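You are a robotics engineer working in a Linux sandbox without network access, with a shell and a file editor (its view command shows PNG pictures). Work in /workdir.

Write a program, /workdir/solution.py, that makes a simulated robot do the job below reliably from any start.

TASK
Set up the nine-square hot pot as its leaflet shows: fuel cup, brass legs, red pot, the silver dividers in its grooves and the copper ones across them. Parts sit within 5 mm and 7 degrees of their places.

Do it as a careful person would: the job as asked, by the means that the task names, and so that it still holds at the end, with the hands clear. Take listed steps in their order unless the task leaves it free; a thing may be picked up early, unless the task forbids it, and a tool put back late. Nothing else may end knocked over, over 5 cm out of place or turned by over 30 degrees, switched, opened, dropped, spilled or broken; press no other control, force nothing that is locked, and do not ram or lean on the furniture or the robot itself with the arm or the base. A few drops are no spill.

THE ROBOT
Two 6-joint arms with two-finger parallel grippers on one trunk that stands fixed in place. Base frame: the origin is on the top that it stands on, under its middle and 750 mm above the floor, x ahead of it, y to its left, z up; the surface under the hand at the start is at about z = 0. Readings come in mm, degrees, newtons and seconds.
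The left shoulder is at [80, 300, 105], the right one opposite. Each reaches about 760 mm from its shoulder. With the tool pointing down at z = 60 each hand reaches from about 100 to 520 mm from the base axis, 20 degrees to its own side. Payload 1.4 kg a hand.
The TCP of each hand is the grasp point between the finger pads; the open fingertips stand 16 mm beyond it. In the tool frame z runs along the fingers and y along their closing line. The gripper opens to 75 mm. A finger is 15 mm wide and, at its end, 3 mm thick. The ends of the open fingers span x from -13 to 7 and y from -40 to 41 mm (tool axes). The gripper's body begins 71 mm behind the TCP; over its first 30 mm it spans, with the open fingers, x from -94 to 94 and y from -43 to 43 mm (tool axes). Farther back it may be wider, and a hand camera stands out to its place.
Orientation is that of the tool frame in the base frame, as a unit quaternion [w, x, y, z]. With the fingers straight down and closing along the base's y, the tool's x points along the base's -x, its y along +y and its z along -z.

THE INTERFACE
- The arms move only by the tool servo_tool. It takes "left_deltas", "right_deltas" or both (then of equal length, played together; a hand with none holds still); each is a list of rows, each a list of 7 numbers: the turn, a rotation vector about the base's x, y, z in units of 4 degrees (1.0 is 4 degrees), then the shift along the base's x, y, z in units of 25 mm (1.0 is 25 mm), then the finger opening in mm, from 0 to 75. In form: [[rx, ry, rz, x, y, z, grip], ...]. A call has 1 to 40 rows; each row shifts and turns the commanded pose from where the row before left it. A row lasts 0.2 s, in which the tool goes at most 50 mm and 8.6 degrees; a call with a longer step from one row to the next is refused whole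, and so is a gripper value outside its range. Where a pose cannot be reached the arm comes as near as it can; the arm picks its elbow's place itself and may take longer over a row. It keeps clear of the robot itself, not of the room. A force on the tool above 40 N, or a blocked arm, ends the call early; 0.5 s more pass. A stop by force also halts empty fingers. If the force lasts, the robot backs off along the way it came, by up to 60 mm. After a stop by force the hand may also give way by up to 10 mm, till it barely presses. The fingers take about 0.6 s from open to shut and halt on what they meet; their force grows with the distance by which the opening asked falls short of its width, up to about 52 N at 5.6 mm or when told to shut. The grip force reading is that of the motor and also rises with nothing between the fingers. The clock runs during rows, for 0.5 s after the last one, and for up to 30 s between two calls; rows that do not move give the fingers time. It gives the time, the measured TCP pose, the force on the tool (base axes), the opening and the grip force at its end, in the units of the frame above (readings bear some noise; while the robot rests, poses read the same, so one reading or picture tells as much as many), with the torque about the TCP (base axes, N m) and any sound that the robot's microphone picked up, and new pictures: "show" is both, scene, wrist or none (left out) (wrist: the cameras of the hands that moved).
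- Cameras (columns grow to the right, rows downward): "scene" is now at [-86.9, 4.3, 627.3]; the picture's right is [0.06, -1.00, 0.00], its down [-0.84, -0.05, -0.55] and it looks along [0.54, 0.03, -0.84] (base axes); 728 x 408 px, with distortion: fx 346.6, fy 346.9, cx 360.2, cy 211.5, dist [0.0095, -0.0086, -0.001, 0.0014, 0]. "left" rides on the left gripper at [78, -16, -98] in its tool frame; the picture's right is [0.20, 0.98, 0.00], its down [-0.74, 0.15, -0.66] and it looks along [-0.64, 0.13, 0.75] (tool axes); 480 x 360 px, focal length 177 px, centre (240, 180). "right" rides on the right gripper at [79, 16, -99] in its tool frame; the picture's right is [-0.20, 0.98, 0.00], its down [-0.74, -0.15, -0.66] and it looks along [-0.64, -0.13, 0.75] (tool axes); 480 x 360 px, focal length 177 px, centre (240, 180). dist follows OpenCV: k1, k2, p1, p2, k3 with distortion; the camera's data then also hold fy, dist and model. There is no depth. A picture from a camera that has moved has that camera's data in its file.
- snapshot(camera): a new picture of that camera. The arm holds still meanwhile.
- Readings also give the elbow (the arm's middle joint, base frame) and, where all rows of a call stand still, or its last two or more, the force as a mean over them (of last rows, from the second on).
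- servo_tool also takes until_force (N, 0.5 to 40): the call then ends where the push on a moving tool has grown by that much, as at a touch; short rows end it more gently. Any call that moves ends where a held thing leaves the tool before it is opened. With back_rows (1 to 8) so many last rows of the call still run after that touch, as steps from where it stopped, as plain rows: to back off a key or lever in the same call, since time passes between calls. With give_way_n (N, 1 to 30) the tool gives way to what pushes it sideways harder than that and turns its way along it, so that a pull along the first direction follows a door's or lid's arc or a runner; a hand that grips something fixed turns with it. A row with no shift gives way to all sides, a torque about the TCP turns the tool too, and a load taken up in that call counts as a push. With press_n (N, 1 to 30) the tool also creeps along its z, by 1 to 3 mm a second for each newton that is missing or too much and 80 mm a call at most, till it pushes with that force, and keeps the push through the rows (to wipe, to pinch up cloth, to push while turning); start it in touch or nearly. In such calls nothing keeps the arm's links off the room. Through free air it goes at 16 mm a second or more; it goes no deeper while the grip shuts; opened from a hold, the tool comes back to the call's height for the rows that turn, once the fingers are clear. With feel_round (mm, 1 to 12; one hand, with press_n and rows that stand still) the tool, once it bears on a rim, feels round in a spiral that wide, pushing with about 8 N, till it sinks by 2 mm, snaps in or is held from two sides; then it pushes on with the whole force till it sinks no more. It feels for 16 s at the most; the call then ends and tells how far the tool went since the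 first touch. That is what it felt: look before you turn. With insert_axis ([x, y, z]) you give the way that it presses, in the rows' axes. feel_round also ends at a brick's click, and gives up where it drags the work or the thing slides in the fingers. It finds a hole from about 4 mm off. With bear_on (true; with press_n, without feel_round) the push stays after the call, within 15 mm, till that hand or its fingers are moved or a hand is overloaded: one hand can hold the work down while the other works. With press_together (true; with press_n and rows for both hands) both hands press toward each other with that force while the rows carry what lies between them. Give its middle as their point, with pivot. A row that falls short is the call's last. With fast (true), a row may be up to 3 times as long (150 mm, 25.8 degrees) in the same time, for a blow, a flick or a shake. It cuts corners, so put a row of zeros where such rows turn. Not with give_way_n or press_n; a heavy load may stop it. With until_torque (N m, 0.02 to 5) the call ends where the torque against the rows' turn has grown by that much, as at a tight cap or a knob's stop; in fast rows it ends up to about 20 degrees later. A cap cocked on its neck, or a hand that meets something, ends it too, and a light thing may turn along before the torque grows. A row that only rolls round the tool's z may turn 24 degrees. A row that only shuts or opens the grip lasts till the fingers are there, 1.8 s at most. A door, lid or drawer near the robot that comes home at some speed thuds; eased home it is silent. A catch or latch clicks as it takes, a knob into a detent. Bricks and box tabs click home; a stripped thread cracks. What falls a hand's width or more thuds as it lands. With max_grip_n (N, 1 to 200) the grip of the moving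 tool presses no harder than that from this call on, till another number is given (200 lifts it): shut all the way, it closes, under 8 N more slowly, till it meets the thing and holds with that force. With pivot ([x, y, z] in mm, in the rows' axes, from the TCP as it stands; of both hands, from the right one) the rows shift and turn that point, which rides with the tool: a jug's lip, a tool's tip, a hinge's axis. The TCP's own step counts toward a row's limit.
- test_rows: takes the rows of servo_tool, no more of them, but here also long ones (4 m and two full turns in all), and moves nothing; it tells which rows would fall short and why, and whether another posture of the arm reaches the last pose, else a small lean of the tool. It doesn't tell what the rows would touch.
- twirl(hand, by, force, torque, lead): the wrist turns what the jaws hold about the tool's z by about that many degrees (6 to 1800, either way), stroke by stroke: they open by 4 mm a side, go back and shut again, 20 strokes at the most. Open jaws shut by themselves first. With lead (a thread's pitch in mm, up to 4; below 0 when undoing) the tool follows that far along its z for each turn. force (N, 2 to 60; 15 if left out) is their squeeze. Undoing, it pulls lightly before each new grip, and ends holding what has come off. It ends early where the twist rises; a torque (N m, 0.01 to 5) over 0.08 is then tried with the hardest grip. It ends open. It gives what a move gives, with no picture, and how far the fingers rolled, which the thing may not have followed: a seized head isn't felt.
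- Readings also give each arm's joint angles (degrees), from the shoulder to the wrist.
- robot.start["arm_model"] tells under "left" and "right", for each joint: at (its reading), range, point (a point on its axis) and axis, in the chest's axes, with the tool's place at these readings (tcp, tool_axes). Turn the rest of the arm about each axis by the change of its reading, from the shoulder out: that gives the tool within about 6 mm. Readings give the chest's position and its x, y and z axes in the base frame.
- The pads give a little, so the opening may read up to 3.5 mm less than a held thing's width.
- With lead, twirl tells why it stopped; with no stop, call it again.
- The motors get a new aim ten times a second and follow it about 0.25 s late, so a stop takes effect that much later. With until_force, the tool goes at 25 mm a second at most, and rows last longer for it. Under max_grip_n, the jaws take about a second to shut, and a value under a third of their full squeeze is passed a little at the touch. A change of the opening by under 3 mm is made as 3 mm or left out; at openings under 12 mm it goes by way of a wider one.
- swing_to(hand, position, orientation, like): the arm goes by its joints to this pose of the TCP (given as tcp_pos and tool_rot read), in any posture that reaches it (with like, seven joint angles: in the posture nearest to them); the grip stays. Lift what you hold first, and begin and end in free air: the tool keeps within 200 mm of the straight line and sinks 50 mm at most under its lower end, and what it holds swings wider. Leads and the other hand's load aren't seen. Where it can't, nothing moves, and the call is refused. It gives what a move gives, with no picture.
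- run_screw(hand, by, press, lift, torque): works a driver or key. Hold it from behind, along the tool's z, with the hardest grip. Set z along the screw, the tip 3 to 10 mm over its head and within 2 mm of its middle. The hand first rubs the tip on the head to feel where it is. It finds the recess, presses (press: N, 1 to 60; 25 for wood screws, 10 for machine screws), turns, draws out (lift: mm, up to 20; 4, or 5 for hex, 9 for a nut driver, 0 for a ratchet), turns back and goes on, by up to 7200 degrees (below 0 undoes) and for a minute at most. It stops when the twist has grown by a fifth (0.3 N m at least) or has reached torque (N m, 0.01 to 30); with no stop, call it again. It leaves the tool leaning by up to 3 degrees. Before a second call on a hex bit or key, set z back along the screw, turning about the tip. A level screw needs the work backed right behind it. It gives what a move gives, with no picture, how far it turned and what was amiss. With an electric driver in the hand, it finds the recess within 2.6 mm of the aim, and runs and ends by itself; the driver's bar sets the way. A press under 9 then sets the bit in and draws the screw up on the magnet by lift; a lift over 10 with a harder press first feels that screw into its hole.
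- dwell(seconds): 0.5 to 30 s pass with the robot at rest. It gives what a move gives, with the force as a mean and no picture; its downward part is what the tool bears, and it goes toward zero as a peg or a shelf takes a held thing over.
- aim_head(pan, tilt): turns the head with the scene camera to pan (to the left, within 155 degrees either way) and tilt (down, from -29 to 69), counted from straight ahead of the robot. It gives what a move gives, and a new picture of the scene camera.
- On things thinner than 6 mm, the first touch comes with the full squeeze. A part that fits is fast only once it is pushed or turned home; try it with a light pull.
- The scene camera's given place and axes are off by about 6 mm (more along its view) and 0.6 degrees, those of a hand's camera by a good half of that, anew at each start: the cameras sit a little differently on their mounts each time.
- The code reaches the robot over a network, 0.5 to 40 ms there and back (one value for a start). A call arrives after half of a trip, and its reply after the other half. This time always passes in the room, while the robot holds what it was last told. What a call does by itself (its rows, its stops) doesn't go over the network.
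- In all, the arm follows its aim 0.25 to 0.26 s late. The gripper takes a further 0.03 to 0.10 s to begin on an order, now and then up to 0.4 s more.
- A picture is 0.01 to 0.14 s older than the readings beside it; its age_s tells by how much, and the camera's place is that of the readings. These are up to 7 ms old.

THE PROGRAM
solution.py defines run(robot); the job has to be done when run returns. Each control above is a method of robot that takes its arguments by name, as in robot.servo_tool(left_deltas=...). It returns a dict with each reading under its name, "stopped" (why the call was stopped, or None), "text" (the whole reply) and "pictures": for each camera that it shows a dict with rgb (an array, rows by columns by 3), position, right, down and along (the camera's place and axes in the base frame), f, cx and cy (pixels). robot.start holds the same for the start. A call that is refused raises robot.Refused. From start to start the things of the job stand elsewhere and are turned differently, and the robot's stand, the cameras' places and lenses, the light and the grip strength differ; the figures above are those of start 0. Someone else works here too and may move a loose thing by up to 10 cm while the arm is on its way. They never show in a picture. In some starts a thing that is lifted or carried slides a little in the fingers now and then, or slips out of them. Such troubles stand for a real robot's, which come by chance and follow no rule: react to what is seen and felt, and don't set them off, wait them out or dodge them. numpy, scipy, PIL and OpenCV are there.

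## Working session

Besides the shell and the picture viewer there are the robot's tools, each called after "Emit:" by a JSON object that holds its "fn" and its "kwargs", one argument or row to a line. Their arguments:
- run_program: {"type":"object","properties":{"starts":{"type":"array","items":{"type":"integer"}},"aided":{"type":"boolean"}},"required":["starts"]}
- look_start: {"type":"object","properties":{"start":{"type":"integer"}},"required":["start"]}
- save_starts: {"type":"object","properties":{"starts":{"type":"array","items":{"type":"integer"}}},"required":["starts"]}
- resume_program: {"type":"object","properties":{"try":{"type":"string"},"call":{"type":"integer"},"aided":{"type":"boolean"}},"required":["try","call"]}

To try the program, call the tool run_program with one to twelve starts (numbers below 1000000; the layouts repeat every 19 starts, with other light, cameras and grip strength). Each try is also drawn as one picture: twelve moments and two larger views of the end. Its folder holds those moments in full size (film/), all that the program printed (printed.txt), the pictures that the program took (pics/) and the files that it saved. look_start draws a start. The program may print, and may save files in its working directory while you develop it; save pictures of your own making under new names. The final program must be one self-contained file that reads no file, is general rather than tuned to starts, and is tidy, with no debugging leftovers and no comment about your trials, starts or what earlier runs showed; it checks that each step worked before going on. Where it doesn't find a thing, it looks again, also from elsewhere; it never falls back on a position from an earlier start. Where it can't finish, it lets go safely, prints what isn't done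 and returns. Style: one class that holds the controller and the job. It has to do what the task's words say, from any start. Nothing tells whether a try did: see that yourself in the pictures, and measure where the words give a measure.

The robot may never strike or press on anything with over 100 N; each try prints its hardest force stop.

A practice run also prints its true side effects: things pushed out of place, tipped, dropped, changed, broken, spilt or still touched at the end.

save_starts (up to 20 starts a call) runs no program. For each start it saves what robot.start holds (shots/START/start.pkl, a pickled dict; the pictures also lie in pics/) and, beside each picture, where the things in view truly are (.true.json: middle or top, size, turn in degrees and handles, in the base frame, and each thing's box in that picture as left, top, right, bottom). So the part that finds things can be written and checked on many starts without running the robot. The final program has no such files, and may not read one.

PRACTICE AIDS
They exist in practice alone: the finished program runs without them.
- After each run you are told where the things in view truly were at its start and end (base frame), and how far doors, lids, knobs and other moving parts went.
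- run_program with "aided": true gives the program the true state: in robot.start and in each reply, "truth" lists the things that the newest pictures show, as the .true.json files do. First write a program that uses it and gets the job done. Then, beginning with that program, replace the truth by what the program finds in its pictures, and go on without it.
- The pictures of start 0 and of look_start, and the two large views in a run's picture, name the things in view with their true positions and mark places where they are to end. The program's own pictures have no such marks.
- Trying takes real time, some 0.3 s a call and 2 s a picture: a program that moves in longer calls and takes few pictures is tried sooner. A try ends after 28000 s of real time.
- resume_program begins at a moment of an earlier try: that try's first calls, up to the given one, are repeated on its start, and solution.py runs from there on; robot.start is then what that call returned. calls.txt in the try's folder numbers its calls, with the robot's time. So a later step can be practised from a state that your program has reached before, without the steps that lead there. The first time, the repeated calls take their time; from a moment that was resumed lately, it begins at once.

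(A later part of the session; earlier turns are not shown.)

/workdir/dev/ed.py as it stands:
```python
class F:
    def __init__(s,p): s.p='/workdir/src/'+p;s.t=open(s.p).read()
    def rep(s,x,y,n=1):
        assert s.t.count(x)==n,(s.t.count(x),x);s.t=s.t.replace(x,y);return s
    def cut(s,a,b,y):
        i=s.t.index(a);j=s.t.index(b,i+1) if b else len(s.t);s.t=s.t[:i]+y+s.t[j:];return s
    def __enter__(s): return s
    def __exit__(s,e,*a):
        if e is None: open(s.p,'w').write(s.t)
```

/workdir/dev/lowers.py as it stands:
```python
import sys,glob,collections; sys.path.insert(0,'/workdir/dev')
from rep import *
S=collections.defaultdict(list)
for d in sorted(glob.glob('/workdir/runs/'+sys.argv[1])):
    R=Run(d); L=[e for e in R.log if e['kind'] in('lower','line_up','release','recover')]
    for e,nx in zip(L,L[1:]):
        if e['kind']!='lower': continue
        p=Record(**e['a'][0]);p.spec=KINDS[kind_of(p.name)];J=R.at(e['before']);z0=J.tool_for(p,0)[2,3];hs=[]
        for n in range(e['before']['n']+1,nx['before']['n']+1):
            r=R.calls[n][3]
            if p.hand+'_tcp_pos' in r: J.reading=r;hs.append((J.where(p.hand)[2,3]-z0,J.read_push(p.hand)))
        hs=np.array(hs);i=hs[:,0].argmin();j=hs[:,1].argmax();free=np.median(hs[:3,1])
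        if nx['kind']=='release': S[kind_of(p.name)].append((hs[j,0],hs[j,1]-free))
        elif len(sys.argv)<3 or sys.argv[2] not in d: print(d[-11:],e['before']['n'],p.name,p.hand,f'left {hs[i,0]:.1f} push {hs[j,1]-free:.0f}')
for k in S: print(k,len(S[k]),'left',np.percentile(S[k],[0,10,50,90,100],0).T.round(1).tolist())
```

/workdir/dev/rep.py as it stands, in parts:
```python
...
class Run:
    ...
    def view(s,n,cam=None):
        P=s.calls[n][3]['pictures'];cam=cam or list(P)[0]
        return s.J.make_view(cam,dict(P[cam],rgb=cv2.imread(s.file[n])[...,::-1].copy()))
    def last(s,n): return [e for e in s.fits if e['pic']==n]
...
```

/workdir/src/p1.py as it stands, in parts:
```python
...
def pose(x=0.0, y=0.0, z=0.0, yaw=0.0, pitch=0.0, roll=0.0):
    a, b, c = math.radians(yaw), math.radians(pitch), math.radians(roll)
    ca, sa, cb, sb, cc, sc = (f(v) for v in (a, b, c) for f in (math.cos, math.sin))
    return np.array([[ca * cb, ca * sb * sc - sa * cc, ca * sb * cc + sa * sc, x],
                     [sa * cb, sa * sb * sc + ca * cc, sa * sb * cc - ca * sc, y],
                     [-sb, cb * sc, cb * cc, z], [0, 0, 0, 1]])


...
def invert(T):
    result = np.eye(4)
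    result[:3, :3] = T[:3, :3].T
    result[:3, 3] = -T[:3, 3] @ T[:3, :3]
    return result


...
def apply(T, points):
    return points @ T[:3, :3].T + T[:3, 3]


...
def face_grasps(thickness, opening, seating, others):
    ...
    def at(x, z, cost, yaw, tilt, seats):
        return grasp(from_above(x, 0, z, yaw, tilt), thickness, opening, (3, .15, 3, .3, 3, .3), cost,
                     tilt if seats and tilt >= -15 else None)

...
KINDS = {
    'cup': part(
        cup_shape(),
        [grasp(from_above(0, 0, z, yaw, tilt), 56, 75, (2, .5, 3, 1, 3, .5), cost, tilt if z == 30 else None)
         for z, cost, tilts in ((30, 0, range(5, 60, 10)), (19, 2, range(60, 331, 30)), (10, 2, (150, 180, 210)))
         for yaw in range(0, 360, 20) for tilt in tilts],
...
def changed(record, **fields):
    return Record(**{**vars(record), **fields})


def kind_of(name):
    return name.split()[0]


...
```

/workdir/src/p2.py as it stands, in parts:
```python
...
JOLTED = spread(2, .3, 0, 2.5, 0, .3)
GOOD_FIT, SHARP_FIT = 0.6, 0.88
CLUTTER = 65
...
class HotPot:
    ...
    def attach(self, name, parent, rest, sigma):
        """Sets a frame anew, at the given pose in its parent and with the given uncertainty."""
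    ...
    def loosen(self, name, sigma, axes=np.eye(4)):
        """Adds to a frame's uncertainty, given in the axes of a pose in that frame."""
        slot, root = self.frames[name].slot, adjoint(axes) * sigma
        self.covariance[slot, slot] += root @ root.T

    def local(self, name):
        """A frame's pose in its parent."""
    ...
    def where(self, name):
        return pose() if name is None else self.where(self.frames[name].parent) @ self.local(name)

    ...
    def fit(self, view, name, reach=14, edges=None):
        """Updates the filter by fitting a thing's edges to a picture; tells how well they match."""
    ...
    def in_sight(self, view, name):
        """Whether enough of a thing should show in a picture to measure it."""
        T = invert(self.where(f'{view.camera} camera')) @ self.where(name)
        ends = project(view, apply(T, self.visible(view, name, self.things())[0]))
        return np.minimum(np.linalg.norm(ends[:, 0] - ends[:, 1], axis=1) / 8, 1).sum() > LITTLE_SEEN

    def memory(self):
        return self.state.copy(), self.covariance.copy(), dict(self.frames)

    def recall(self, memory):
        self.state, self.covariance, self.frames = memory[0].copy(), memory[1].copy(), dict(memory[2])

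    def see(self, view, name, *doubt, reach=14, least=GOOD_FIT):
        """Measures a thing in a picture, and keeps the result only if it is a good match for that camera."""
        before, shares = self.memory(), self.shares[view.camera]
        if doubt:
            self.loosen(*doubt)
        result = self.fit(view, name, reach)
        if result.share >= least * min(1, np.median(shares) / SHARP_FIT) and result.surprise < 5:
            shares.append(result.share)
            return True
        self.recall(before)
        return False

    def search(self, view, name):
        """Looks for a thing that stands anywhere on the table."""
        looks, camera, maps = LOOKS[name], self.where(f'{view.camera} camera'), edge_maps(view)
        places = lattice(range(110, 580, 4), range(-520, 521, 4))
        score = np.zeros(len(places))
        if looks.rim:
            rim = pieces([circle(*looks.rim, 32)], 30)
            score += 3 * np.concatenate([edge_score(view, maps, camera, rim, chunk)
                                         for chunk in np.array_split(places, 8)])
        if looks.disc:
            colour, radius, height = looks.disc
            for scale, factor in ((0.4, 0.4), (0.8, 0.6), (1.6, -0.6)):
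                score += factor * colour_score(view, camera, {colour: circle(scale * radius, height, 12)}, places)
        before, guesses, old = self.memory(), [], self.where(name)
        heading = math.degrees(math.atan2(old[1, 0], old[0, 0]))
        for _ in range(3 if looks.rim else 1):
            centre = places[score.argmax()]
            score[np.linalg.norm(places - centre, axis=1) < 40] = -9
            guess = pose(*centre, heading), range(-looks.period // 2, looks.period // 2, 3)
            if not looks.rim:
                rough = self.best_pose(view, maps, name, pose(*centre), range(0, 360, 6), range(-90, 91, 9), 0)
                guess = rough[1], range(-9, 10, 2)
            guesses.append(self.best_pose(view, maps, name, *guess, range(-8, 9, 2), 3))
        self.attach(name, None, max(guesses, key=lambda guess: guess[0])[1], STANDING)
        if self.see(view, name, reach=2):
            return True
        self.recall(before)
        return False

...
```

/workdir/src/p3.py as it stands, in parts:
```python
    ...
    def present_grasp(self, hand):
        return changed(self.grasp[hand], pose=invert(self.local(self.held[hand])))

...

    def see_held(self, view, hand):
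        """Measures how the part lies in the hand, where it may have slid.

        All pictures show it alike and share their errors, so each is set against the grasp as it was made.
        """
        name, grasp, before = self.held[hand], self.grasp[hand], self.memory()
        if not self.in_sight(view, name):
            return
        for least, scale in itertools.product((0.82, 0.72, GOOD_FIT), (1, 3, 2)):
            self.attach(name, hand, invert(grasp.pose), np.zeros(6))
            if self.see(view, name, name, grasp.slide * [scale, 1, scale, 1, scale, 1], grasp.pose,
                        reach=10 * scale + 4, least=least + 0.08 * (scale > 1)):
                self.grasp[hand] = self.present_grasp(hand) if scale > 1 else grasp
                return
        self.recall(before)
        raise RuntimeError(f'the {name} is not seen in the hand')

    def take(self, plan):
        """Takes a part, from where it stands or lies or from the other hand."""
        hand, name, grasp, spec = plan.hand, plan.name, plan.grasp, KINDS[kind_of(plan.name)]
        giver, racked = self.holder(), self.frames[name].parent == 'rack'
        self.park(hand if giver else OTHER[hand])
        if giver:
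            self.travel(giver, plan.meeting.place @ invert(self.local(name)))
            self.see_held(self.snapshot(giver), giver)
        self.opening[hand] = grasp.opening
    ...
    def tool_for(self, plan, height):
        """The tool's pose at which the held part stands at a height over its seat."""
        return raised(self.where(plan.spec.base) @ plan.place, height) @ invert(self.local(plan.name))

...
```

```bash
cd /workdir; cat > dev/hypshow.py <<'E'
import pickle,numpy as np
np.set_printoptions(precision=0,suppress=True)
res=pickle.load(open('dev/hyp1.pkl','rb'))+pickle.load(open('dev/hyp2.pkl','rb'))
print(len(res));k=0
for r in res:
    H=r['H']
    if H[0] is None: continue
    def sc(h): return h['q'] if h else -1
    b=max(range(4),key=lambda i:sc(H[i]))
    sep=np.linalg.norm(H[b]['at']-H[0]['at'])
    if sep>3 and H[b]['q']>H[0]['q']+.02:
        k+=1
        print(r['run'],r['pic'],r['name'],'F' if r['first'] else ' ','old',int(r['old']@r['down']),'|',' | '.join(f"{h['at']@r['down']:3.0f} s{h['share']:.2f} q{h['q']:.2f} u{h['surprise']:.1f} a{h['amount']:.0f}" if h else '-' for h in H))
print(k)
E
python dev/hypshow.py | cut -c1-170 | head -90
```

```text
904
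010_start15 77 leg 2   old 0 |  -1 s0.92 q0.72 u0.6 a24 |   5 s1.00 q0.79 u1.7 a23 |  19 s0.72 q0.51 u3.4 a26 |  22 s0.67 q0.48 u2.6 a25
010_start15 130 leg 3 F old 11 |   9 s0.76 q0.55 u4.0 a34 |  13 s0.83 q0.57 u3.0 a33 |  20 s0.94 q0.71 u2.5 a31 |  21 s0.90 q0.72 u1.5 a31
010_start15 132 leg 3   old 14 |  12 s0.86 q0.59 u4.6 a33 |  19 s0.94 q0.77 u4.0 a31 |  19 s0.94 q0.80 u2.0 a31 |  20 s0.94 q0.82 u1.1 a31
010_start15 137 leg 3   old 19 |  11 s0.70 q0.52 u4.4 a33 |  17 s0.89 q0.68 u3.5 a32 |  19 s0.94 q0.83 u2.0 a31 |  20 s0.94 q0.84 u1.0 a31
010_start15 142 leg 3   old 20 |  10 s0.76 q0.47 u4.1 a33 |  16 s0.84 q0.61 u3.4 a32 |  19 s0.90 q0.78 u1.9 a31 |  20 s0.90 q0.80 u0.8 a31
012_start20 82 leg 1   old -2 |  -3 s0.93 q0.84 u1.1 a27 |   2 s0.96 q0.87 u2.0 a27 |  15 s0.74 q0.51 u1.4 a29 |  16 s0.76 q0.55 u2.1 a28
012_start21 81 leg 2   old 4 |   3 s0.89 q0.63 u0.9 a24 |   6 s0.89 q0.61 u1.0 a22 |   9 s0.82 q0.65 u2.3 a23 |  22 s0.62 q0.45 u2.1 a21
012_start22 331 copper 2 F old 0 |  -0 s0.90 q0.62 u2.7 a41 |   1 s0.88 q0.59 u3.5 a41 |  11 s0.72 q0.65 u1.7 a39 |  11 s0.72 q0.64 u3.6 a39
012_start22 367 copper 1 F old 2 |   2 s0.92 q0.58 u3.7 a38 |   3 s0.88 q0.56 u3.7 a38 |  11 s0.78 q0.63 u1.5 a39 |  12 s0.78 q0.63 u3.4 a39
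012_start23 74 leg 2 F old -1 |  -1 s0.88 q0.71 u1.0 a25 |   4 s0.96 q0.78 u1.9 a24 |  11 s0.70 q0.55 u2.2 a25 |  20 s0.77 q0.58 u1.9 a24
012_start24 169 leg 4 F old 18 |  -2 s0.86 q0.59 u2.8 a27 |  15 s0.85 q0.65 u3.3 a27 |  20 s0.90 q0.72 u2.5 a26 |  23 s0.98 q0.77 u0.8 a25
012_start24 171 leg 4   old 15 |   9 s0.85 q0.61 u3.8 a24 |  15 s0.92 q0.77 u4.4 a25 |  15 s1.00 q0.84 u2.8 a25 |  15 s1.00 q0.85 u2.2 a26
012_start25 191 leg 4   old -1 |  -2 s0.85 q0.68 u0.8 a26 |   5 s0.84 q0.59 u1.1 a26 |  14 s0.87 q0.59 u1.4 a20 |  21 s0.96 q0.72 u1.7 a18
012_start26 105 leg 3   old 9 |   8 s0.90 q0.71 u3.1 a29 |   9 s0.90 q0.70 u1.3 a29 |  12 s0.97 q0.75 u1.1 a29 |  15 s0.93 q0.74 u2.4 a28
012_start26 112 leg 3   old 12 |   9 s0.90 q0.67 u3.2 a29 |  11 s0.94 q0.72 u1.6 a29 |  12 s0.94 q0.74 u1.1 a29 |  15 s0.89 q0.70 u2.4 a28
012_start26 114 leg 3   old 11 |   9 s0.97 q0.69 u3.1 a29 |  11 s0.93 q0.70 u1.6 a29 |  12 s0.94 q0.72 u1.1 a29 |  15 s0.90 q0.70 u2.4 a28
012_start27 110 leg 4 F old -2 |  -2 s0.96 q0.76 u1.1 a24 |   4 s1.00 q0.84 u1.6 a24 |   9 s0.81 q0.56 u2.0 a26 |  19 s0.80 q0.51 u1.7 a25
012_start27 361 copper 2 F old 1 |   1 s0.89 q0.58 u3.0 a44 |   2 s0.87 q0.58 u3.5 a44 |   9 s0.76 q0.66 u2.1 a45 |  24 s0.62 q0.47 u1.3 a50
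012_start28 164 leg 3 F old 12 |   7 s0.86 q0.66 u2.8 a30 |  13 s0.83 q0.68 u2.3 a29 |  15 s0.86 q0.69 u0.9 a28 |  16 s0.88 q0.71 u1.9 a28
012_start28 166 leg 3   old 12 |   8 s0.87 q0.66 u3.1 a30 |  13 s0.90 q0.78 u2.0 a29 |  14 s0.90 q0.79 u0.6 a28 |  15 s0.90 q0.79 u2.2 a28
012_start28 170 leg 3   old 12 |  10 s0.86 q0.66 u3.4 a30 |  13 s0.93 q0.79 u2.1 a29 |  14 s0.93 q0.80 u0.7 a28 |  17 s0.83 q0.68 u1.9 a27
012_start28 179 leg 3   old 12 |   7 s0.79 q0.60 u2.4 a30 |  13 s0.90 q0.79 u2.1 a29 |  14 s0.87 q0.79 u0.7 a29 |  15 s0.90 q0.80 u2.2 a28
012_start28 182 leg 3   old 12 |   9 s0.84 q0.66 u3.1 a30 |  13 s0.90 q0.78 u2.1 a29 |  14 s0.90 q0.79 u0.7 a29 |  18 s0.84 q0.70 u1.7 a28
013_start21 77 leg 2   old 3 |   3 s0.92 q0.67 u1.2 a24 |   7 s0.85 q0.65 u0.9 a24 |   9 s0.96 q0.73 u2.1 a23 |  10 s0.96 q0.72 u4.0 a23
013_start21 106 leg 1 F old -2 |  -2 s0.95 q0.64 u1.0 a21 |   3 s0.87 q0.70 u1.9 a19 |  18 s0.61 q0.45 u2.4 a21 |  25 s0.51 q0.35 u2.8 a19
013_start21 457 leg 3   old 4 |   4 s0.77 q0.57 u2.1 a31 |  11 s0.80 q0.61 u2.1 a30 |  12 s0.80 q0.56 u1.7 a29 |  13 s0.77 q0.54 u3.1 a29
013_start21 462 leg 3   old 4 |   5 s0.68 q0.54 u2.5 a32 |   9 s0.77 q0.68 u2.5 a27 |  13 s0.75 q0.55 u1.3 a29 |  14 s0.74 q0.55 u2.6 a29
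013_start21 471 leg 3   old 4 |   5 s0.70 q0.52 u2.3 a32 |   9 s0.79 q0.64 u2.6 a27 |  10 s0.77 q0.63 u2.9 a27 |  15 s0.74 q0.49 u2.3 a30
013_start21 476 leg 3   old 4 |   2 s0.73 q0.56 u1.9 a29 |   9 s0.87 q0.69 u2.6 a27 |  10 s0.87 q0.67 u2.9 a27 |  15 s0.63 q0.48 u2.5 a29
013_start21 481 leg 3   old 4 |   3 s0.67 q0.50 u1.7 a29 |   9 s0.90 q0.70 u2.6 a27 |  10 s0.86 q0.65 u2.9 a27 |  11 s0.87 q0.64 u4.3 a28
013_start21 484 leg 3   old 4 |   5 s0.73 q0.58 u2.2 a29 |   9 s0.80 q0.62 u2.5 a28 |  10 s0.74 q0.63 u2.6 a28 |  14 s0.57 q0.45 u2.6 a29
013_start21 492 leg 3   old 4 |   5 s0.72 q0.56 u2.5 a31 |   9 s0.84 q0.68 u2.5 a28 |  11 s0.70 q0.56 u2.2 a29 |  14 s0.74 q0.56 u3.1 a29
013_start21 497 leg 3   old 4 |   3 s0.71 q0.53 u1.9 a29 |   9 s0.90 q0.66 u2.6 a28 |  10 s0.87 q0.64 u2.7 a28 |  12 s0.89 q0.63 u3.8 a28
013_start21 500 leg 3   old 4 |   5 s0.74 q0.50 u1.8 a31 |   9 s0.90 q0.69 u2.6 a27 |  10 s0.90 q0.67 u2.9 a28 |  12 s0.84 q0.60 u3.5 a29
013_start21 507 leg 3   old 4 |   2 s0.85 q0.58 u1.9 a29 |   9 s0.86 q0.67 u2.6 a28 |  10 s0.83 q0.64 u2.8 a28 |  15 s0.68 q0.53 u2.5 a30
013_start21 512 leg 3   old 4 |   4 s0.79 q0.60 u2.1 a31 |   9 s0.78 q0.64 u2.6 a27 |  10 s0.77 q0.61 u2.8 a28 |  16 s0.69 q0.55 u2.2 a25
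013_start21 517 leg 3   old 4 |   4 s0.74 q0.58 u2.2 a29 |   9 s0.93 q0.69 u2.7 a27 |  11 s0.95 q0.70 u2.1 a29 |  12 s0.94 q0.67 u3.5 a29
013_start21 520 leg 3   old 4 |   3 s0.70 q0.50 u2.1 a29 |   9 s0.80 q0.67 u2.7 a27 |  10 s0.81 q0.66 u3.0 a28 |  12 s0.88 q0.62 u3.4 a29
013_start21 525 leg 3   old 4 |   3 s0.76 q0.57 u1.9 a29 |   9 s0.86 q0.65 u2.7 a27 |  11 s0.86 q0.67 u2.2 a29 |  15 s0.72 q0.55 u2.2 a29
013_start21 530 leg 3   old 4 |   3 s0.73 q0.56 u1.8 a30 |   9 s0.74 q0.64 u2.6 a27 |  10 s0.74 q0.63 u2.8 a28 |  15 s0.69 q0.44 u2.1 a31
013_start21 533 leg 3   old 4 |   3 s0.70 q0.57 u1.8 a30 |   9 s0.76 q0.65 u2.6 a28 |  10 s0.76 q0.61 u2.9 a27 |  15 s0.63 q0.49 u2.2 a26
013_start21 535 leg 3   old 4 |   3 s0.73 q0.59 u1.8 a30 |   9 s0.87 q0.69 u2.6 a28 |  10 s0.82 q0.66 u2.9 a28 |  15 s0.74 q0.54 u2.4 a30
013_start21 544 leg 3   old 7 |   3 s0.70 q0.49 u2.4 a29 |   9 s0.68 q0.51 u2.1 a29 |  14 s0.80 q0.58 u2.6 a28 |  16 s0.80 q0.53 u3.1 a28
013_start21 549 leg 3   old 7 |   6 s0.56 q0.39 u2.8 a32 |   9 s0.61 q0.43 u1.4 a30 |  16 s0.64 q0.46 u2.3 a30 |  18 s0.63 q0.44 u2.0 a30
013_start21 560 leg 3   old 7 |   5 s0.63 q0.44 u2.4 a30 |  11 s0.76 q0.54 u2.8 a29 |  15 s0.79 q0.54 u2.6 a28 |  17 s0.67 q0.46 u2.8 a27
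013_start21 565 leg 3   old 7 |   5 s0.54 q0.40 u2.5 a31 |  13 s0.71 q0.50 u3.1 a30 |  15 s0.73 q0.55 u2.5 a29 |  19 s0.67 q0.47 u2.0 a28
013_start21 572 leg 3   old 8 |   5 s0.60 q0.42 u2.6 a29 |  13 s0.85 q0.64 u3.5 a29 |  15 s0.83 q0.61 u2.7 a29 |  17 s0.78 q0.56 u2.7 a27
013_start21 574 leg 3   old 9 |   7 s0.74 q0.48 u2.9 a31 |  12 s0.82 q0.56 u2.7 a29 |  15 s0.74 q0.52 u2.5 a28 |  16 s0.75 q0.50 u2.9 a27
013_start21 576 leg 3   old 9 |   6 s0.66 q0.49 u2.7 a31 |  14 s0.75 q0.54 u3.4 a28 |  15 s0.72 q0.52 u2.3 a28 |  16 s0.73 q0.49 u2.7 a28
013_start21 585 leg 3   old 7 |   4 s0.68 q0.44 u2.2 a32 |   8 s0.70 q0.46 u1.5 a31 |  15 s0.77 q0.53 u2.4 a28 |  19 s0.68 q0.45 u1.7 a31
013_start21 590 leg 3   old 7 |   2 s0.64 q0.48 u2.3 a29 |   8 s0.63 q0.40 u1.3 a31 |  15 s0.77 q0.59 u2.4 a28 |  18 s0.59 q0.47 u1.9 a29
013_start21 597 leg 3   old 7 |   6 s0.71 q0.49 u2.8 a31 |  12 s0.72 q0.55 u3.0 a29 |  15 s0.76 q0.55 u2.6 a28 |  17 s0.74 q0.50 u2.8 a28
013_start21 599 leg 3   old 7 |   5 s0.56 q0.39 u2.5 a31 |   9 s0.73 q0.47 u1.9 a30 |  16 s0.66 q0.45 u2.3 a29 |  17 s0.59 q0.40 u2.2 a29
013_start21 601 leg 3   old 7 |   7 s0.73 q0.45 u2.9 a30 |   9 s0.71 q0.46 u1.5 a30 |  15 s0.73 q0.52 u2.3 a29 |  17 s0.75 q0.47 u2.5 a29
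013_start21 609 leg 3   old 7 |   7 s0.61 q0.41 u2.9 a31 |   9 s0.69 q0.46 u2.2 a30 |  15 s0.72 q0.51 u2.5 a28 |  17 s0.71 q0.47 u2.8 a28
013_start21 613 leg 3   old 7 |   7 s0.71 q0.49 u2.9 a31 |  10 s0.68 q0.48 u1.9 a30 |  15 s0.72 q0.55 u2.3 a29 |  16 s0.72 q0.52 u2.6 a29
013_start21 618 leg 3   old 7 |   6 s0.77 q0.47 u2.8 a32 |   7 s0.77 q0.50 u1.4 a31 |  15 s0.75 q0.52 u2.5 a28 |  18 s0.67 q0.46 u2.3 a27
013_start21 625 leg 3   old 7 |   5 s0.62 q0.46 u2.3 a31 |   7 s0.75 q0.52 u1.4 a30 |  15 s0.78 q0.57 u2.3 a28 |  19 s0.69 q0.53 u1.5 a28
013_start21 627 leg 3   old 7 |   4 s0.62 q0.44 u2.1 a32 |   7 s0.71 q0.48 u1.4 a30 |  15 s0.86 q0.56 u2.6 a28 |  18 s0.66 q0.48 u2.6 a27
013_start21 631 leg 3   old 7 |   4 s0.63 q0.43 u2.2 a31 |   9 s0.66 q0.42 u1.4 a30 |  13 s0.90 q0.62 u3.4 a28 |  18 s0.66 q0.46 u2.1 a27
013_start21 641 leg 3   old 11 |   4 s0.58 q0.44 u2.8 a29 |   9 s0.70 q0.53 u2.2 a30 |  17 s0.77 q0.60 u2.5 a29 |  21 s0.85 q0.62 u2.6 a29
013_start21 646 leg 3   old 11 |   6 s0.58 q0.48 u2.9 a30 |  13 s0.77 q0.56 u3.1 a29 |  16 s0.83 q0.60 u2.6 a28 |  18 s0.82 q0.56 u2.6 a28
013_start21 650 leg 3   old 11 |   5 s0.61 q0.51 u2.9 a28 |   9 s0.63 q0.45 u1.6 a30 |  16 s0.77 q0.56 u2.2 a29 |  21 s0.71 q0.55 u2.7 a28
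013_start21 652 leg 3   old 11 |   6 s0.59 q0.45 u2.7 a31 |  11 s0.54 q0.41 u2.3 a30 |  17 s0.67 q0.56 u2.5 a28 |  20 s0.72 q0.56 u2.7 a28
013_start21 660 leg 3   old 15 |  10 s0.46 q0.35 u4.2 a31 |  13 s0.56 q0.48 u3.1 a30 |  18 s0.71 q0.55 u2.7 a29 |  24 s0.81 q0.48 u2.5 a29
013_start21 665 leg 3   old 15 |   7 s0.66 q0.47 u3.5 a31 |  11 s0.64 q0.51 u3.0 a29 |  15 s0.67 q0.45 u2.5 a28 |  23 s0.90 q0.64 u3.7 a26
013_start21 670 leg 3   old 15 |   8 s0.50 q0.40 u3.7 a31 |  12 s0.67 q0.50 u2.9 a30 |  15 s0.66 q0.48 u2.2 a29 |  19 s0.71 q0.52 u2.4 a29
013_start21 675 leg 3   old 15 |   7 s0.50 q0.38 u3.3 a31 |  12 s0.67 q0.53 u3.0 a30 |  15 s0.66 q0.48 u2.4 a29 |  18 s0.59 q0.41 u2.4 a29
013_start21 677 leg 3   old 15 |   7 s0.59 q0.39 u3.5 a31 |  12 s0.68 q0.51 u2.9 a30 |  15 s0.71 q0.51 u2.3 a29 |  25 s0.85 q0.64 u3.4 a27
013_start21 682 leg 3   old 15 |   8 s0.55 q0.40 u3.8 a31 |  13 s0.55 q0.41 u3.0 a30 |  16 s0.71 q0.51 u2.5 a28 |  18 s0.67 q0.50 u2.4 a29
013_start21 685 leg 3   old 15 |   9 s0.51 q0.34 u3.6 a30 |  12 s0.61 q0.48 u2.8 a30 |  18 s0.69 q0.52 u2.8 a29 |  19 s0.57 q0.43 u2.2 a27
013_start21 690 leg 3   old 15 |   7 s0.44 q0.30 u3.6 a31 |  12 s0.56 q0.40 u3.3 a29 |  16 s0.71 q0.50 u3.0 a28 |  26 s0.73 q0.56 u3.3 a26
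013_start21 692 leg 3   old 15 |   8 s0.57 q0.34 u3.5 a31 |  12 s0.57 q0.43 u2.9 a30 |  17 s0.71 q0.51 u2.7 a28 |  18 s0.58 q0.45 u2.3 a29
013_start21 694 leg 3   old 15 |   9 s0.55 q0.33 u3.8 a31 |  12 s0.59 q0.45 u3.0 a30 |  17 s0.63 q0.49 u2.7 a28 |  19 s0.55 q0.43 u2.3 a29
013_start21 697 leg 3   old 15 |   8 s0.59 q0.40 u3.7 a31 |  12 s0.61 q0.44 u3.0 a30 |  15 s0.59 q0.44 u2.2 a29 |  19 s0.68 q0.52 u2.3 a28
013_start21 703 leg 3   old 15 |   8 s0.53 q0.40 u3.9 a30 |  12 s0.62 q0.48 u3.4 a29 |  15 s0.73 q0.46 u2.8 a28 |  18 s0.73 q0.48 u2.9 a28
013_start21 705 leg 3   old 15 |   8 s0.58 q0.46 u3.8 a30 |  11 s0.63 q0.50 u2.9 a29 |  15 s0.63 q0.46 u2.6 a28 |  23 s0.69 q0.49 u2.6 a28
013_start21 707 leg 3   old 15 |   8 s0.54 q0.41 u3.9 a30 |  11 s0.59 q0.43 u2.9 a29 |  17 s0.73 q0.51 u3.1 a28 |  20 s0.69 q0.46 u1.9 a31
013_start21 712 leg 3   old 15 |   8 s0.56 q0.41 u3.8 a31 |  13 s0.55 q0.41 u3.2 a29 |  16 s0.68 q0.47 u2.6 a28 |  26 s0.88 q0.61 u3.2 a26
013_start21 714 leg 3   old 15 |   7 s0.51 q0.41 u3.3 a31 |  11 s0.57 q0.42 u2.9 a30 |  15 s0.63 q0.47 u2.6 a28 |  23 s0.82 q0.52 u2.7 a29
013_start21 716 leg 3   old 15 |  10 s0.55 q0.37 u4.4 a30 |  13 s0.52 q0.40 u3.3 a29 |  15 s0.49 q0.38 u2.4 a29 |  18 s0.63 q0.50 u2.7 a28
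013_start21 718 leg 3   old 15 |   8 s0.47 q0.39 u3.8 a31 |  12 s0.51 q0.41 u3.1 a29 |  15 s0.56 q0.42 u2.7 a29 |  23 s0.83 q0.63 u3.7 a26
013_start21 728 leg 3   old 20 |   4 s0.57 q0.37 u3.8 a28 |  12 s0.68 q0.41 u2.9 a32 |  18 s0.62 q0.49 u2.8 a30 |  22 s0.64 q0.48 u2.4 a30
013_start21 733 leg 3   old 25 |   1 s0.52 q0.36 u2.9 a32 |   7 s0.50 q0.39 u2.6 a33 |  16 s0.49 q0.32 u2.0 a31 |  23 s0.36 q0.27 u0.9 a30
013_start21 738 leg 3   old 23 |  -0 s0.54 q0.36 u2.3 a30 |  12 s0.55 q0.39 u3.4 a32 |  14 s0.57 q0.43 u2.5 a31 |  20 s0.53 q0.36 u1.9 a30
013_start23 77 leg 2 F old 0 |  -1 s0.89 q0.65 u1.1 a28 |   1 s0.93 q0.67 u2.5 a29 |   6 s0.78 q0.68 u3.0 a27 |  22 s0.61 q0.47 u1.8 a28
013_start23 383 copper 2 F old 0 |   0 s0.85 q0.57 u3.8 a36 |   1 s0.85 q0.55 u4.3 a36 |   7 s0.73 q0.66 u2.7 a40 |  22 s0.50 q0.38 u1.1 a41
013_start30 75 leg 2 F old -2 |  -2 s0.96 q0.71 u1.4 a27 |   3 s0.88 q0.74 u2.4 a26 |  18 s0.73 q0.52 u2.0 a26 |  20 s0.72 q0.52 u1.3 a26
013_start31 330 copper 2 F old 2 |   2 s0.80 q0.61 u1.6 a42 |   3 s0.84 q0.62 u2.2 a42 |  11 s0.75 q0.68 u1.4 a44 |  12 s0.78 q0.69 u3.2 a45
```

```bash
cd /workdir; python dev/lowers.py 'runs/01[23]*' | cut -c1-220 | tail -30; cat > dev/hypstat.py <<'E'
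import pickle,numpy as np,collections
np.set_printoptions(precision=1,suppress=True)
res=pickle.load(open('dev/hyp1.pkl','rb'))+pickle.load(open('dev/hyp2.pkl','rb'))
S=collections.defaultdict(list)
for r in res:
    if r['run'].endswith('013_start21') and r['pic']>150: continue
    H=[h for h in r['H'] if h]
    if not H or not r['first']: continue
    h=max(H,key=lambda h:h['amount']*(h['share']-.5)-.25*h['surprise']**2-1.5*(h is not H[0]))
    d=r['down']/np.linalg.norm(r['down']);lat=np.array([d[2],0,-d[0]])
    S[r['name'].split()[0]].append([h['at']@d,h['at']@lat,h['at'][1]])
for k,v in S.items():
    v=np.array(v);print(k,len(v));print(np.percentile(v,[2,10,50,90,98],axis=0).T)
E
python dev/hypstat.py
```

```text
cup 25
[[-4.3 -2.6 -1.3  0.2  2.1]
 [-2.  -1.7 -0.9  0.1  0.3]
 [-0.1  0.2  0.3  0.4  0.5]]
leg 98
[[-3.1 -2.3 -1.3  0.1 10.5]
 [-1.6 -1.   0.2  1.4  2.1]
 [-0.1 -0.1 -0.   0.   0.1]]
pot 22
[[-0.1 -0.   0.7  1.9  2. ]
 [-3.2 -1.9 -1.1 -0.2  0.2]
 [-0.1 -0.   0.1  0.2  0.6]]
silver 42
[[-2.3 -1.6 -0.5  0.7 11.3]
 [-2.1 -0.6  0.4  2.1  3.9]
 [-0.  -0.   0.   0.1  0.1]]
copper 45
[[-1.6 -1.1 -0.   1.7  4.3]
 [-2.  -1.   0.3  1.5  2.3]
 [-0.1 -0.   0.   0.2  0.2]]
```

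```bash
cd /workdir; cat dev/lowers.py; python dev/lowers.py '/workdir/runs/01[23]*' | cut -c1-220 | tail -30;  python dev/lowers.py '01[23]*' | cut -c1-220 | tail -30
```

```text
import sys,glob,collections; sys.path.insert(0,'/workdir/dev')
from rep import *
S=collections.defaultdict(list)
for d in sorted(glob.glob('/workdir/runs/'+sys.argv[1])):
    R=Run(d); L=[e for e in R.log if e['kind'] in('lower','line_up','release','recover')]
    for e,nx in zip(L,L[1:]):
        if e['kind']!='lower': continue
        p=Record(**e['a'][0]);p.spec=KINDS[kind_of(p.name)];J=R.at(e['before']);z0=J.tool_for(p,0)[2,3];hs=[]
        for n in range(e['before']['n']+1,nx['before']['n']+1):
            r=R.calls[n][3]
            if p.hand+'_tcp_pos' in r: J.reading=r;hs.append((J.where(p.hand)[2,3]-z0,J.read_push(p.hand)))
        hs=np.array(hs);i=hs[:,0].argmin();j=hs[:,1].argmax();free=np.median(hs[:3,1])
        if nx['kind']=='release': S[kind_of(p.name)].append((hs[j,0],hs[j,1]-free))
        elif len(sys.argv)<3 or sys.argv[2] not in d: print(d[-11:],e['before']['n'],p.name,p.hand,f'left {hs[i,0]:.1f} push {hs[j,1]-free:.0f}')
for k in S: print(k,len(S[k]),'left',np.percentile(S[k],[0,10,50,90,100],0).T.round(1).tolist())
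013_start21 536 leg 3 right left 18.1 push 8
013_start21 549 leg 3 right left 19.7 push 10
013_start21 565 leg 3 right left 8.1 push 20
013_start21 580 leg 3 right left 8.4 push 12
013_start21 590 leg 3 right left 8.8 push 14
013_start21 604 leg 3 right left 8.8 push 15
013_start21 618 leg 3 right left 8.5 push 16
013_start21 632 leg 3 right left 8.6 push 9
013_start21 653 leg 3 right left 20.5 push 6
013_start21 670 leg 3 right left 10.1 push 13
013_start21 677 leg 3 right left 9.9 push 14
013_start21 685 leg 3 right left 9.9 push 16
013_start21 698 leg 3 right left 9.9 push 20
013_start21 707 leg 3 right left 9.7 push 16
013_start21 719 leg 3 right left 9.8 push 18
013_start21 775 leg 4 right left 4.5 push 19
013_start21 789 leg 4 right left 3.5 push 22
013_start21 803 leg 4 right left 4.9 push 21
013_start21 816 leg 4 right left 5.7 push 8
013_start21 829 leg 4 right left 6.2 push 9
013_start21 842 leg 4 right left 4.4 push 21
013_start23 339 copper 1 right left 3.0 push 12
013_start23 399 copper 2 right left 3.0 push 13
013_start23 421 copper 2 right left 3.2 push 14
013_start30 131 leg 4 right left 15.5 push 9
cup 21 left [[-1.6, -1.4, -1.0, -0.8, 2.7], [0.8, 6.9, 8.1, 11.5, 12.7]]
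leg 81 left [[-1.0, 0.3, 1.2, 1.8, 2.7], [5.2, 7.2, 11.6, 17.3, 23.1]]
pot 18 left [[-2.7, -2.0, -0.9, -0.2, 1.5], [1.0, 4.0, 7.0, 9.7, 10.1]]
silver 36 left [[-2.1, -1.9, -1.5, -0.9, 0.3], [1.4, 2.9, 4.5, 7.6, 10.3]]
copper 36 left [[-3.7, -2.1, -1.4, 1.9, 62.2], [0.2, 2.1, 4.9, 8.6, 13.2]]
```

```bash
cd /workdir; python - <<'E'
import sys; sys.path.insert(0,'dev')
from ed import F
with F('p2.py') as f:
    f.cut('    def see(self, view, name, *doubt', '    def search(', '''    def convincing(self, view, match):
        """Whether a fit is a good one, by the measure of what that camera usually gives."""
        usual = np.median(self.shares[view.camera])
        return match.share >= GOOD_FIT * min(1, usual / SHARP_FIT) and match.surprise < 5

    def see(self, view, name, *doubt, reach=14):
        """Measures a thing in a picture, with some added doubt; keeps the result only if it convinces."""
        before = self.memory()
        if doubt:
            self.loosen(*doubt)
        match = self.fit(view, name, reach)
        if self.convincing(view, match):
            self.shares[view.camera].append(match.share)
            return True
        self.recall(before)
        return False

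''')
    f.rep("GOOD_FIT, SHARP_FIT", "SLIDES = (0, 1, 0), (6, 1, 1.5), (12, 1, 1.5), (18, 1, 1.5), (-6, 1, 2.5), (0, 4, 3.5)\nGOOD_FIT, SHARP_FIT")
with F('p3.py') as f:
    f.cut('    def see_held(', '    def take(', '''    def see_held(self, view, hand):
        """Measures how the part lies in the hand, trying some ways in which it may have slid.

        All pictures show it alike and share their errors, so each is set against the grasp anew.
        """
        name, grasp, before = self.held[hand], self.grasp[hand], self.memory()
        if not self.in_sight(view, name):
            return
        down, options = self.where(hand)[2, :3] * [-1, 0, -1], []
        for drop, scale, cost in SLIDES:
            self.attach(name, hand, pose(*drop * down) @ invert(grasp.pose), np.zeros(6))
            self.loosen(name, grasp.slide * [scale, 1, scale, 1, scale, 1], grasp.pose)
            match = self.fit(view, name, 8 * scale + 4)
            if self.convincing(view, match):
                evidence = match.amount * (match.share - 0.5) - match.surprise ** 2 / 4
                options.append(Record(cost=cost - evidence, memory=self.memory(),
                                      grasp=self.present_grasp(hand) if cost else grasp))
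            self.recall(before)
        if not options:
            raise RuntimeError(f'the {name} is not seen in the hand')
        best = min(options, key=lambda option: option.cost)
        self.recall(best.memory)
        self.grasp[hand] = best.grasp

''')
with F('p1.py') as f:
    f.rep("(3, .15, 3, .3, 3, .3)","(2, .15, 2, .3, 2.5, .3)")
E
grep -n "least" src/*.py | head
cat > dev/heldrep.py <<'E'
import sys,glob,time; sys.path.insert(0,'/workdir/dev')
from rep import *
for d in sys.argv[1:]:
  R=Run(d);J=R.J
  cur={};out=[];est={};lefts=[];t0=time.process_time();N=0
  for i,e in enumerate(R.log):
    if e['kind']=='lower':
        p=Record(**e['a'][0]);p.spec=KINDS[kind_of(p.name)];R.at(e['before']);z0=J.tool_for(p,0)[2,3];hs=[]
        nx=next(x for x in R.log[i+1:]+[dict(kind='recover',before=R.end)] if x['kind'] in('line_up','release','recover'))
        if p.name not in est: continue
        dz=J.where(p.hand)[:3,:3]@(est[p.name][:3,3]-J.local(p.name)[:3,3])
        for n in range(e['before']['n']+1,nx['before']['n']+1):
            r=R.calls[n][3]
            if p.hand+'_tcp_pos' in r: J.reading=r;hs.append(J.where(p.hand)[2,3]-z0)
        lefts.append((p.name,e['before']['n'],min(hs),min(hs)+dz[2],np.linalg.norm(dz[:2])))
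    if e['kind']!='snap' or e['camera']=='scene': continue
    h=e['camera'];n=e['before']['held'][h]
    if not n: continue
    F=[f for f in R.last(e['pic']) if f['name']==n]
    if not F: continue
    D=dict(e['before']);R.at(D)
    J.shares={k:list(v) for k,v in D.get('shares',{c:[SHARP_FIT] for c in ('scene','left','right')}).items()}
    fr=J.frames[n]
    if not J.state[fr.slot].any() or (h,n) not in cur:
        g=J.grasp[h];ref=min(KINDS[kind_of(n)].grasps,key=lambda x:np.abs(x.pose-invert(fr.rest)).sum())
        cur[h,n]=changed(g,pose=invert(fr.rest),slide=ref.slide)
    J.grasp[h]=g=cur[h,n]
    v=R.view(e['pic']);N+=1
    try: J.see_held(v,h)
    except RuntimeError as x: out.append(f"{e['pic']} {n} FAIL {max(f['r']['share'] for f in F):.2f}");continue
    cur[h,n]=J.grasp[h];est[n]=J.local(n)
    if J.grasp[h] is not g: out.append(f"{e['pic']} {n} {(J.where(h)[:3,:3]@apply(J.local(n),g.pose[:3,3])).round()}")
  print(d[-11:],f'{(time.process_time()-t0)/max(N,1):.2f}s','; '.join(out)[:400])
  print('      ',' '.join(f'{n[0]}{n[-1]}:{a:.0f}/{b:.0f}({c:.0f})' for n,k,a,b,c in lefts)[:500],flush=True)
E
(python dev/heldrep.py runs/010_start{15,4,11} runs/012* > dev/o1.txt &  python dev/heldrep.py runs/013* > dev/o2.txt; wait) 2>&1 | tail; cat dev/o1.txt dev/o2.txt
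```

```text
src/p1.py:452:def tightness(gap, least, ample):
src/p1.py:454:    return np.where(gap > least, 5 * np.square(np.maximum(ample - gap, 0) / (ample - least)), np.inf)
src/p1.py:458:    """The option with the least cost, once its extra cost is added; None if all are endless."""
src/p3.py:120:        """The copper dividers leave the least choice of grasps, so the pot is turned to suit them."""
010_start15 0.40s 130 leg 3 [ -0.   0. -20.]; 167 leg 4 [-1. -1. -5.]
       cp:-1/-1(0) l2:2/2(0) l1:1/1(1) l3:1/2(1) l4:1/1(0) pt:-1/-1(0) s2:-2/-2(0) s1:-1/-2(1) c2:-2/-2(0) c1:-2/-2(0)
/010_start4 0.39s 200 pot [ 1. -1. -2.]; 205 pot [ 0. -0. -0.]; 232 silver 1 [-1.  0. -5.]; 339 copper 1 [  0.  -0. -21.]
       cp:-1/-1(0) l2:0/1(0) l1:1/1(1) l3:2/1(1) l4:1/3(1) pt:-3/-3(0) s1:-1/-2(0) s2:-1/-2(0) c2:-2/-2(0) c1:-1/-1(0)
010_start11 0.40s 47 cup [ 0. -0.  1.]; 256 silver 1 [ 4. -5. -8.]; 258 silver 1 FAIL 0.74; 261 silver 1 FAIL 0.78
       cp:-0/-0(0) l2:0/1(0) l1:2/1(1) l3:2/0(1) l4:2/2(0) pt:0/0(0) s1:-0/-18(1) s2:-1/-3(0) c1:3/-3(3) c2:-0/-1(0)
012_start19 0.40s 208 pot [-0.  1. -1.]; 330 copper 1 [-0. -1.  2.]
       cp:-1/-1(0) l2:2/1(0) l4:2/2(0) l1:1/0(1) l3:2/1(1) pt:-3/-3(0) s2:-2/-3(1) s1:-2/-1(0) c1:-2/-1(0) c2:-1/-1(0)
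012_start20 0.41s 275 silver 1 [-1.  0. -7.]; 321 silver 2 [ 1.  0. -3.]
       cp:-1/-1(0) l1:2/1(0) l2:1/1(1) l4:2/1(0) l3:1/0(1) pt:0/0(0) s1:-1/-1(0) s2:-2/-2(0) c1:-2/-2(0) c2:-2/-3(0)
012_start21 0.34s 
       cp:-2/-1(0) l2:1/4(1) l1:2/1(1) l3:2/1(2)
012_start22 0.40s 52 cup [ 0. -0. -6.]; 209 pot [ 2. -1. -1.]; 214 pot [-0.  0.  0.]
       cp:-1/-1(0) l2:1/2(0) l4:1/1(1) l1:1/-0(0) l3:1/0(1) pt:-0/-1(1) s2:-1/-2(0) s1:-1/-0(0) c2:-1/-1(1) c1:-1/-1(0)
012_start23 0.38s 
       cp:-1/-1(0) l2:2/2(0) l4:-1/0(0) l1:1/0(1) l3:1/0(1)
012_start24 0.41s 77 leg 1 [ -1.  -1. -10.]; 169 leg 4 [ -0.   1. -22.]; 230 pot [ 3. -2. -2.]; 335 copper 2 [ 0. -2. -5.]
       cp:-1/-0(0) l1:2/1(1) l2:1/2(1) l3:0/-0(1) l4:2/1(0) pt:-2/-2(1) s2:-2/-1(1) s1:-2/-2(1) c2:-1/-2(0) c1:-2/-1(0)
012_start25 0.42s 
       cp:-1/-1(0) l1:0/1(0) l3:1/1(0) l2:0/-0(0) l4:2/1(0) pt:-1/-2(0) s2:-2/-2(0) s1:-1/-1(0) c1:-0/-1(0) c2:-1/-1(0)
012_start26 0.42s 105 leg 3 [  1.  -1. -12.]; 199 pot [-1.  0.  1.]; 203 pot [-0.  0.  0.]; 224 silver 1 [ -0.   1. -13.]; 365 copper 2 [ 0.  0. -7.]
       cp:-1/-1(0) l1:2/1(0) l3:1/1(1) l4:1/1(1) l2:0/1(1) pt:2/2(0) s1:-2/-2(0) s2:-1/-1(0) c1:-1/-2(0) c2:-1/-2(0)
012_start27 0.43s 198 pot [ 2. -1. -2.]; 200 pot [-1.  1.  2.]; 205 pot [ 1. -1. -1.]; 208 pot [ 0. -0. -0.]
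       cp:-2/-1(0) l2:2/1(0) l4:1/1(0) l3:1/-0(1) l1:1/1(1) pt:-2/-3(1) s1:-1/-1(0) s2:-1/-3(0) c1:-2/-2(0) c2:-2/-2(0)
012_start28 0.42s 164 leg 3 [ -0.   0. -14.]
       cp:-1/-1(0) l2:1/1(0) l4:1/3(1) l1:2/1(1) l3:3/2(1) l3:3/2(1) pt:-1/-1(0) s2:-2/-2(1) s1:-2/-2(0) c2:-2/-2(0) c1:-1/-1(0)
013_start21 0.35s 81 leg 2 [-1. -1. -5.]; 462 leg 3 [-1. -1. -8.]; 520 leg 3 [-1. -0.  3.]; 544 leg 3 [ 0.  0. -6.]; 660 leg 3 [ -0.  -0. -10.]; 733 leg 3 [ -1.  -1. -16.]
       cp:-1/-1(0) l2:2/1(1) l1:2/1(1) l3:6/5(1) l3:6/4(2) l3:6/4(2) l3:16/14(2) l3:7/4(2) l3:7/4(2) l3:16/13(2) l3:7/4(2) l3:7/4(2) l3:15/12(2) l3:7/4(2) l3:16/13(2) l3:19/17(2) l3:7/4(2) l3:7/4(2) l3:7/4(2) l3:16/13(2) l3:8/4(2) l3:19/16(2) l3:16/12(2) l3:19/16(2) l3:8/5(1) l3:8/4(2) l3:8/4(2) l3:16/13(2) l3:18/17(1) l3:18/16(2) l3:20/16(2) l3:8/5(2) l3:8/5(2) l3:9/5(2) l3:9/5(2) l3:8/5(2) l3:9/5(2) l3:21/18(2) l3:10/6(2) l3:10/5(2) l3:10/5(2) l3:10/5(2) l3:10/5(2) l3:10/5(2) l4:5/2(0) l4:3/1(1) l4:5
013_start23 0.43s 334 copper 1 [-0. -1. -2.]; 383 copper 2 [-0. -1.  2.]
       cp:-1/-1(0) l2:0/1(0) l4:0/1(1) l1:2/1(1) l3:1/0(1) pt:-2/-2(0) s1:-1/-2(0) s2:-2/-1(1) c1:3/-3(6) c1:2/-4(5) c2:3/-2(1) c2:3/-2(1) c2:2/-2(1)
013_start29 0.42s 118 leg 4 [ 0. -0. -3.]
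       cp:-1/-1(0) l1:1/1(0) l4:0/-1(5) l2:2/1(1) l3:1/1(0) pt:-1/-1(0) s2:-2/-2(2) s1:-2/-2(1) c1:-2/-2(1) c2:1/1(0)
013_start30 0.41s 53 cup [-0. -1.  0.]; 228 pot [ 1.  0. -1.]
       cp:-1/-1(0) l2:1/1(0) l4:15/16(0) l4:1/2(0) l1:1/0(1) l3:1/1(1) pt:-1/-1(0) s2:-2/-3(2) s1:-1/-1(1) c1:-1/-0(1) c2:-1/-2(0)
013_start31 0.41s 221 pot [ -2.   4. -12.]; 330 copper 2 [ 0. -1.  2.]
       cp:-1/-1(0) l2:2/3(0) l4:1/1(0) l1:2/1(1) l3:1/1(1) pt:-2/-2(1) s1:-1/0(1) s2:-1/-2(1) c2:-4/-0(0) c1:-4/-1(0)
013_start32 0.46s 191 pot [ 2. -0.  0.]; 193 pot [0. 0. 0.]
       cp:-1/-1(0) l2:1/1(0) l1:1/1(0) l3:1/0(1) l4:0/2(1) pt:-1/-1(0) s2:-1/-1(1) s1:-1/-1(0) c1:-2/-2(0) c2:-2/-2(0)
013_start33 0.44s 209 pot [ 0. -1. -1.]
       cp:-1/-1(0) l2:1/2(0) l4:0/1(0) l1:1/0(1) l3:1/1(1) pt:-1/-2(0) s2:-1/-1(0) s1:-1/-2(0) c2:-2/-3(0) c1:-2/-1(0)
013_start34 0.44s 97 leg 2 [ -1.  -0. -10.]; 219 pot [ 3. -0. -3.]; 221 pot [ 0.  0. -0.]; 226 pot [ 0. -0. -0.]; 231 pot [-1.  0.  0.]
       cp:-0/-0(0) l2:-0/1(0) l1:0/2(1) l3:1/0(1) l4:0/1(1) pt:-2/-3(1) s2:-2/-2(0) s1:0/-1(0) c1:-2/-2(0) c2:-1/-1(0)
013_start35 0.42s 78 leg 2 [ 1.  1. -5.]
       cp:-1/-1(0) l2:1/-3(3) l4:-0/2(1) l1:2/1(1) l3:1/1(1) pt:-2/-2(0) s2:-1/-3(1) s1:-2/-2(0) c2:-2/-2(0) c1:1/1(1)
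013_start36 0.44s 197 pot [ 1. -1. -1.]; 199 pot [ 1. -1. -1.]; 212 pot [-1.  1.  1.]
       cp:-1/-1(0) l2:1/1(0) l4:2/2(0) l3:1/1(0) l1:1/0(1) pt:-3/-4(1) s2:-0/-2(0) s1:-2/-2(1) c2:-2/-2(0) c1:-1/-2(0)
013_start37 0.41s 196 pot [ 2.  0. -1.]; 202 pot [ 0. -0. -0.]; 207 pot [-0.  0.  0.]
       cp:-1/-1(0) l2:1/1(0) l4:1/1(0) l1:1/1(1) l3:1/-0(1) pt:-1/-2(1) s2:-2/-2(1) s1:-1/-2(1) c2:-1/-1(0) c1:-2/-2(0)
```

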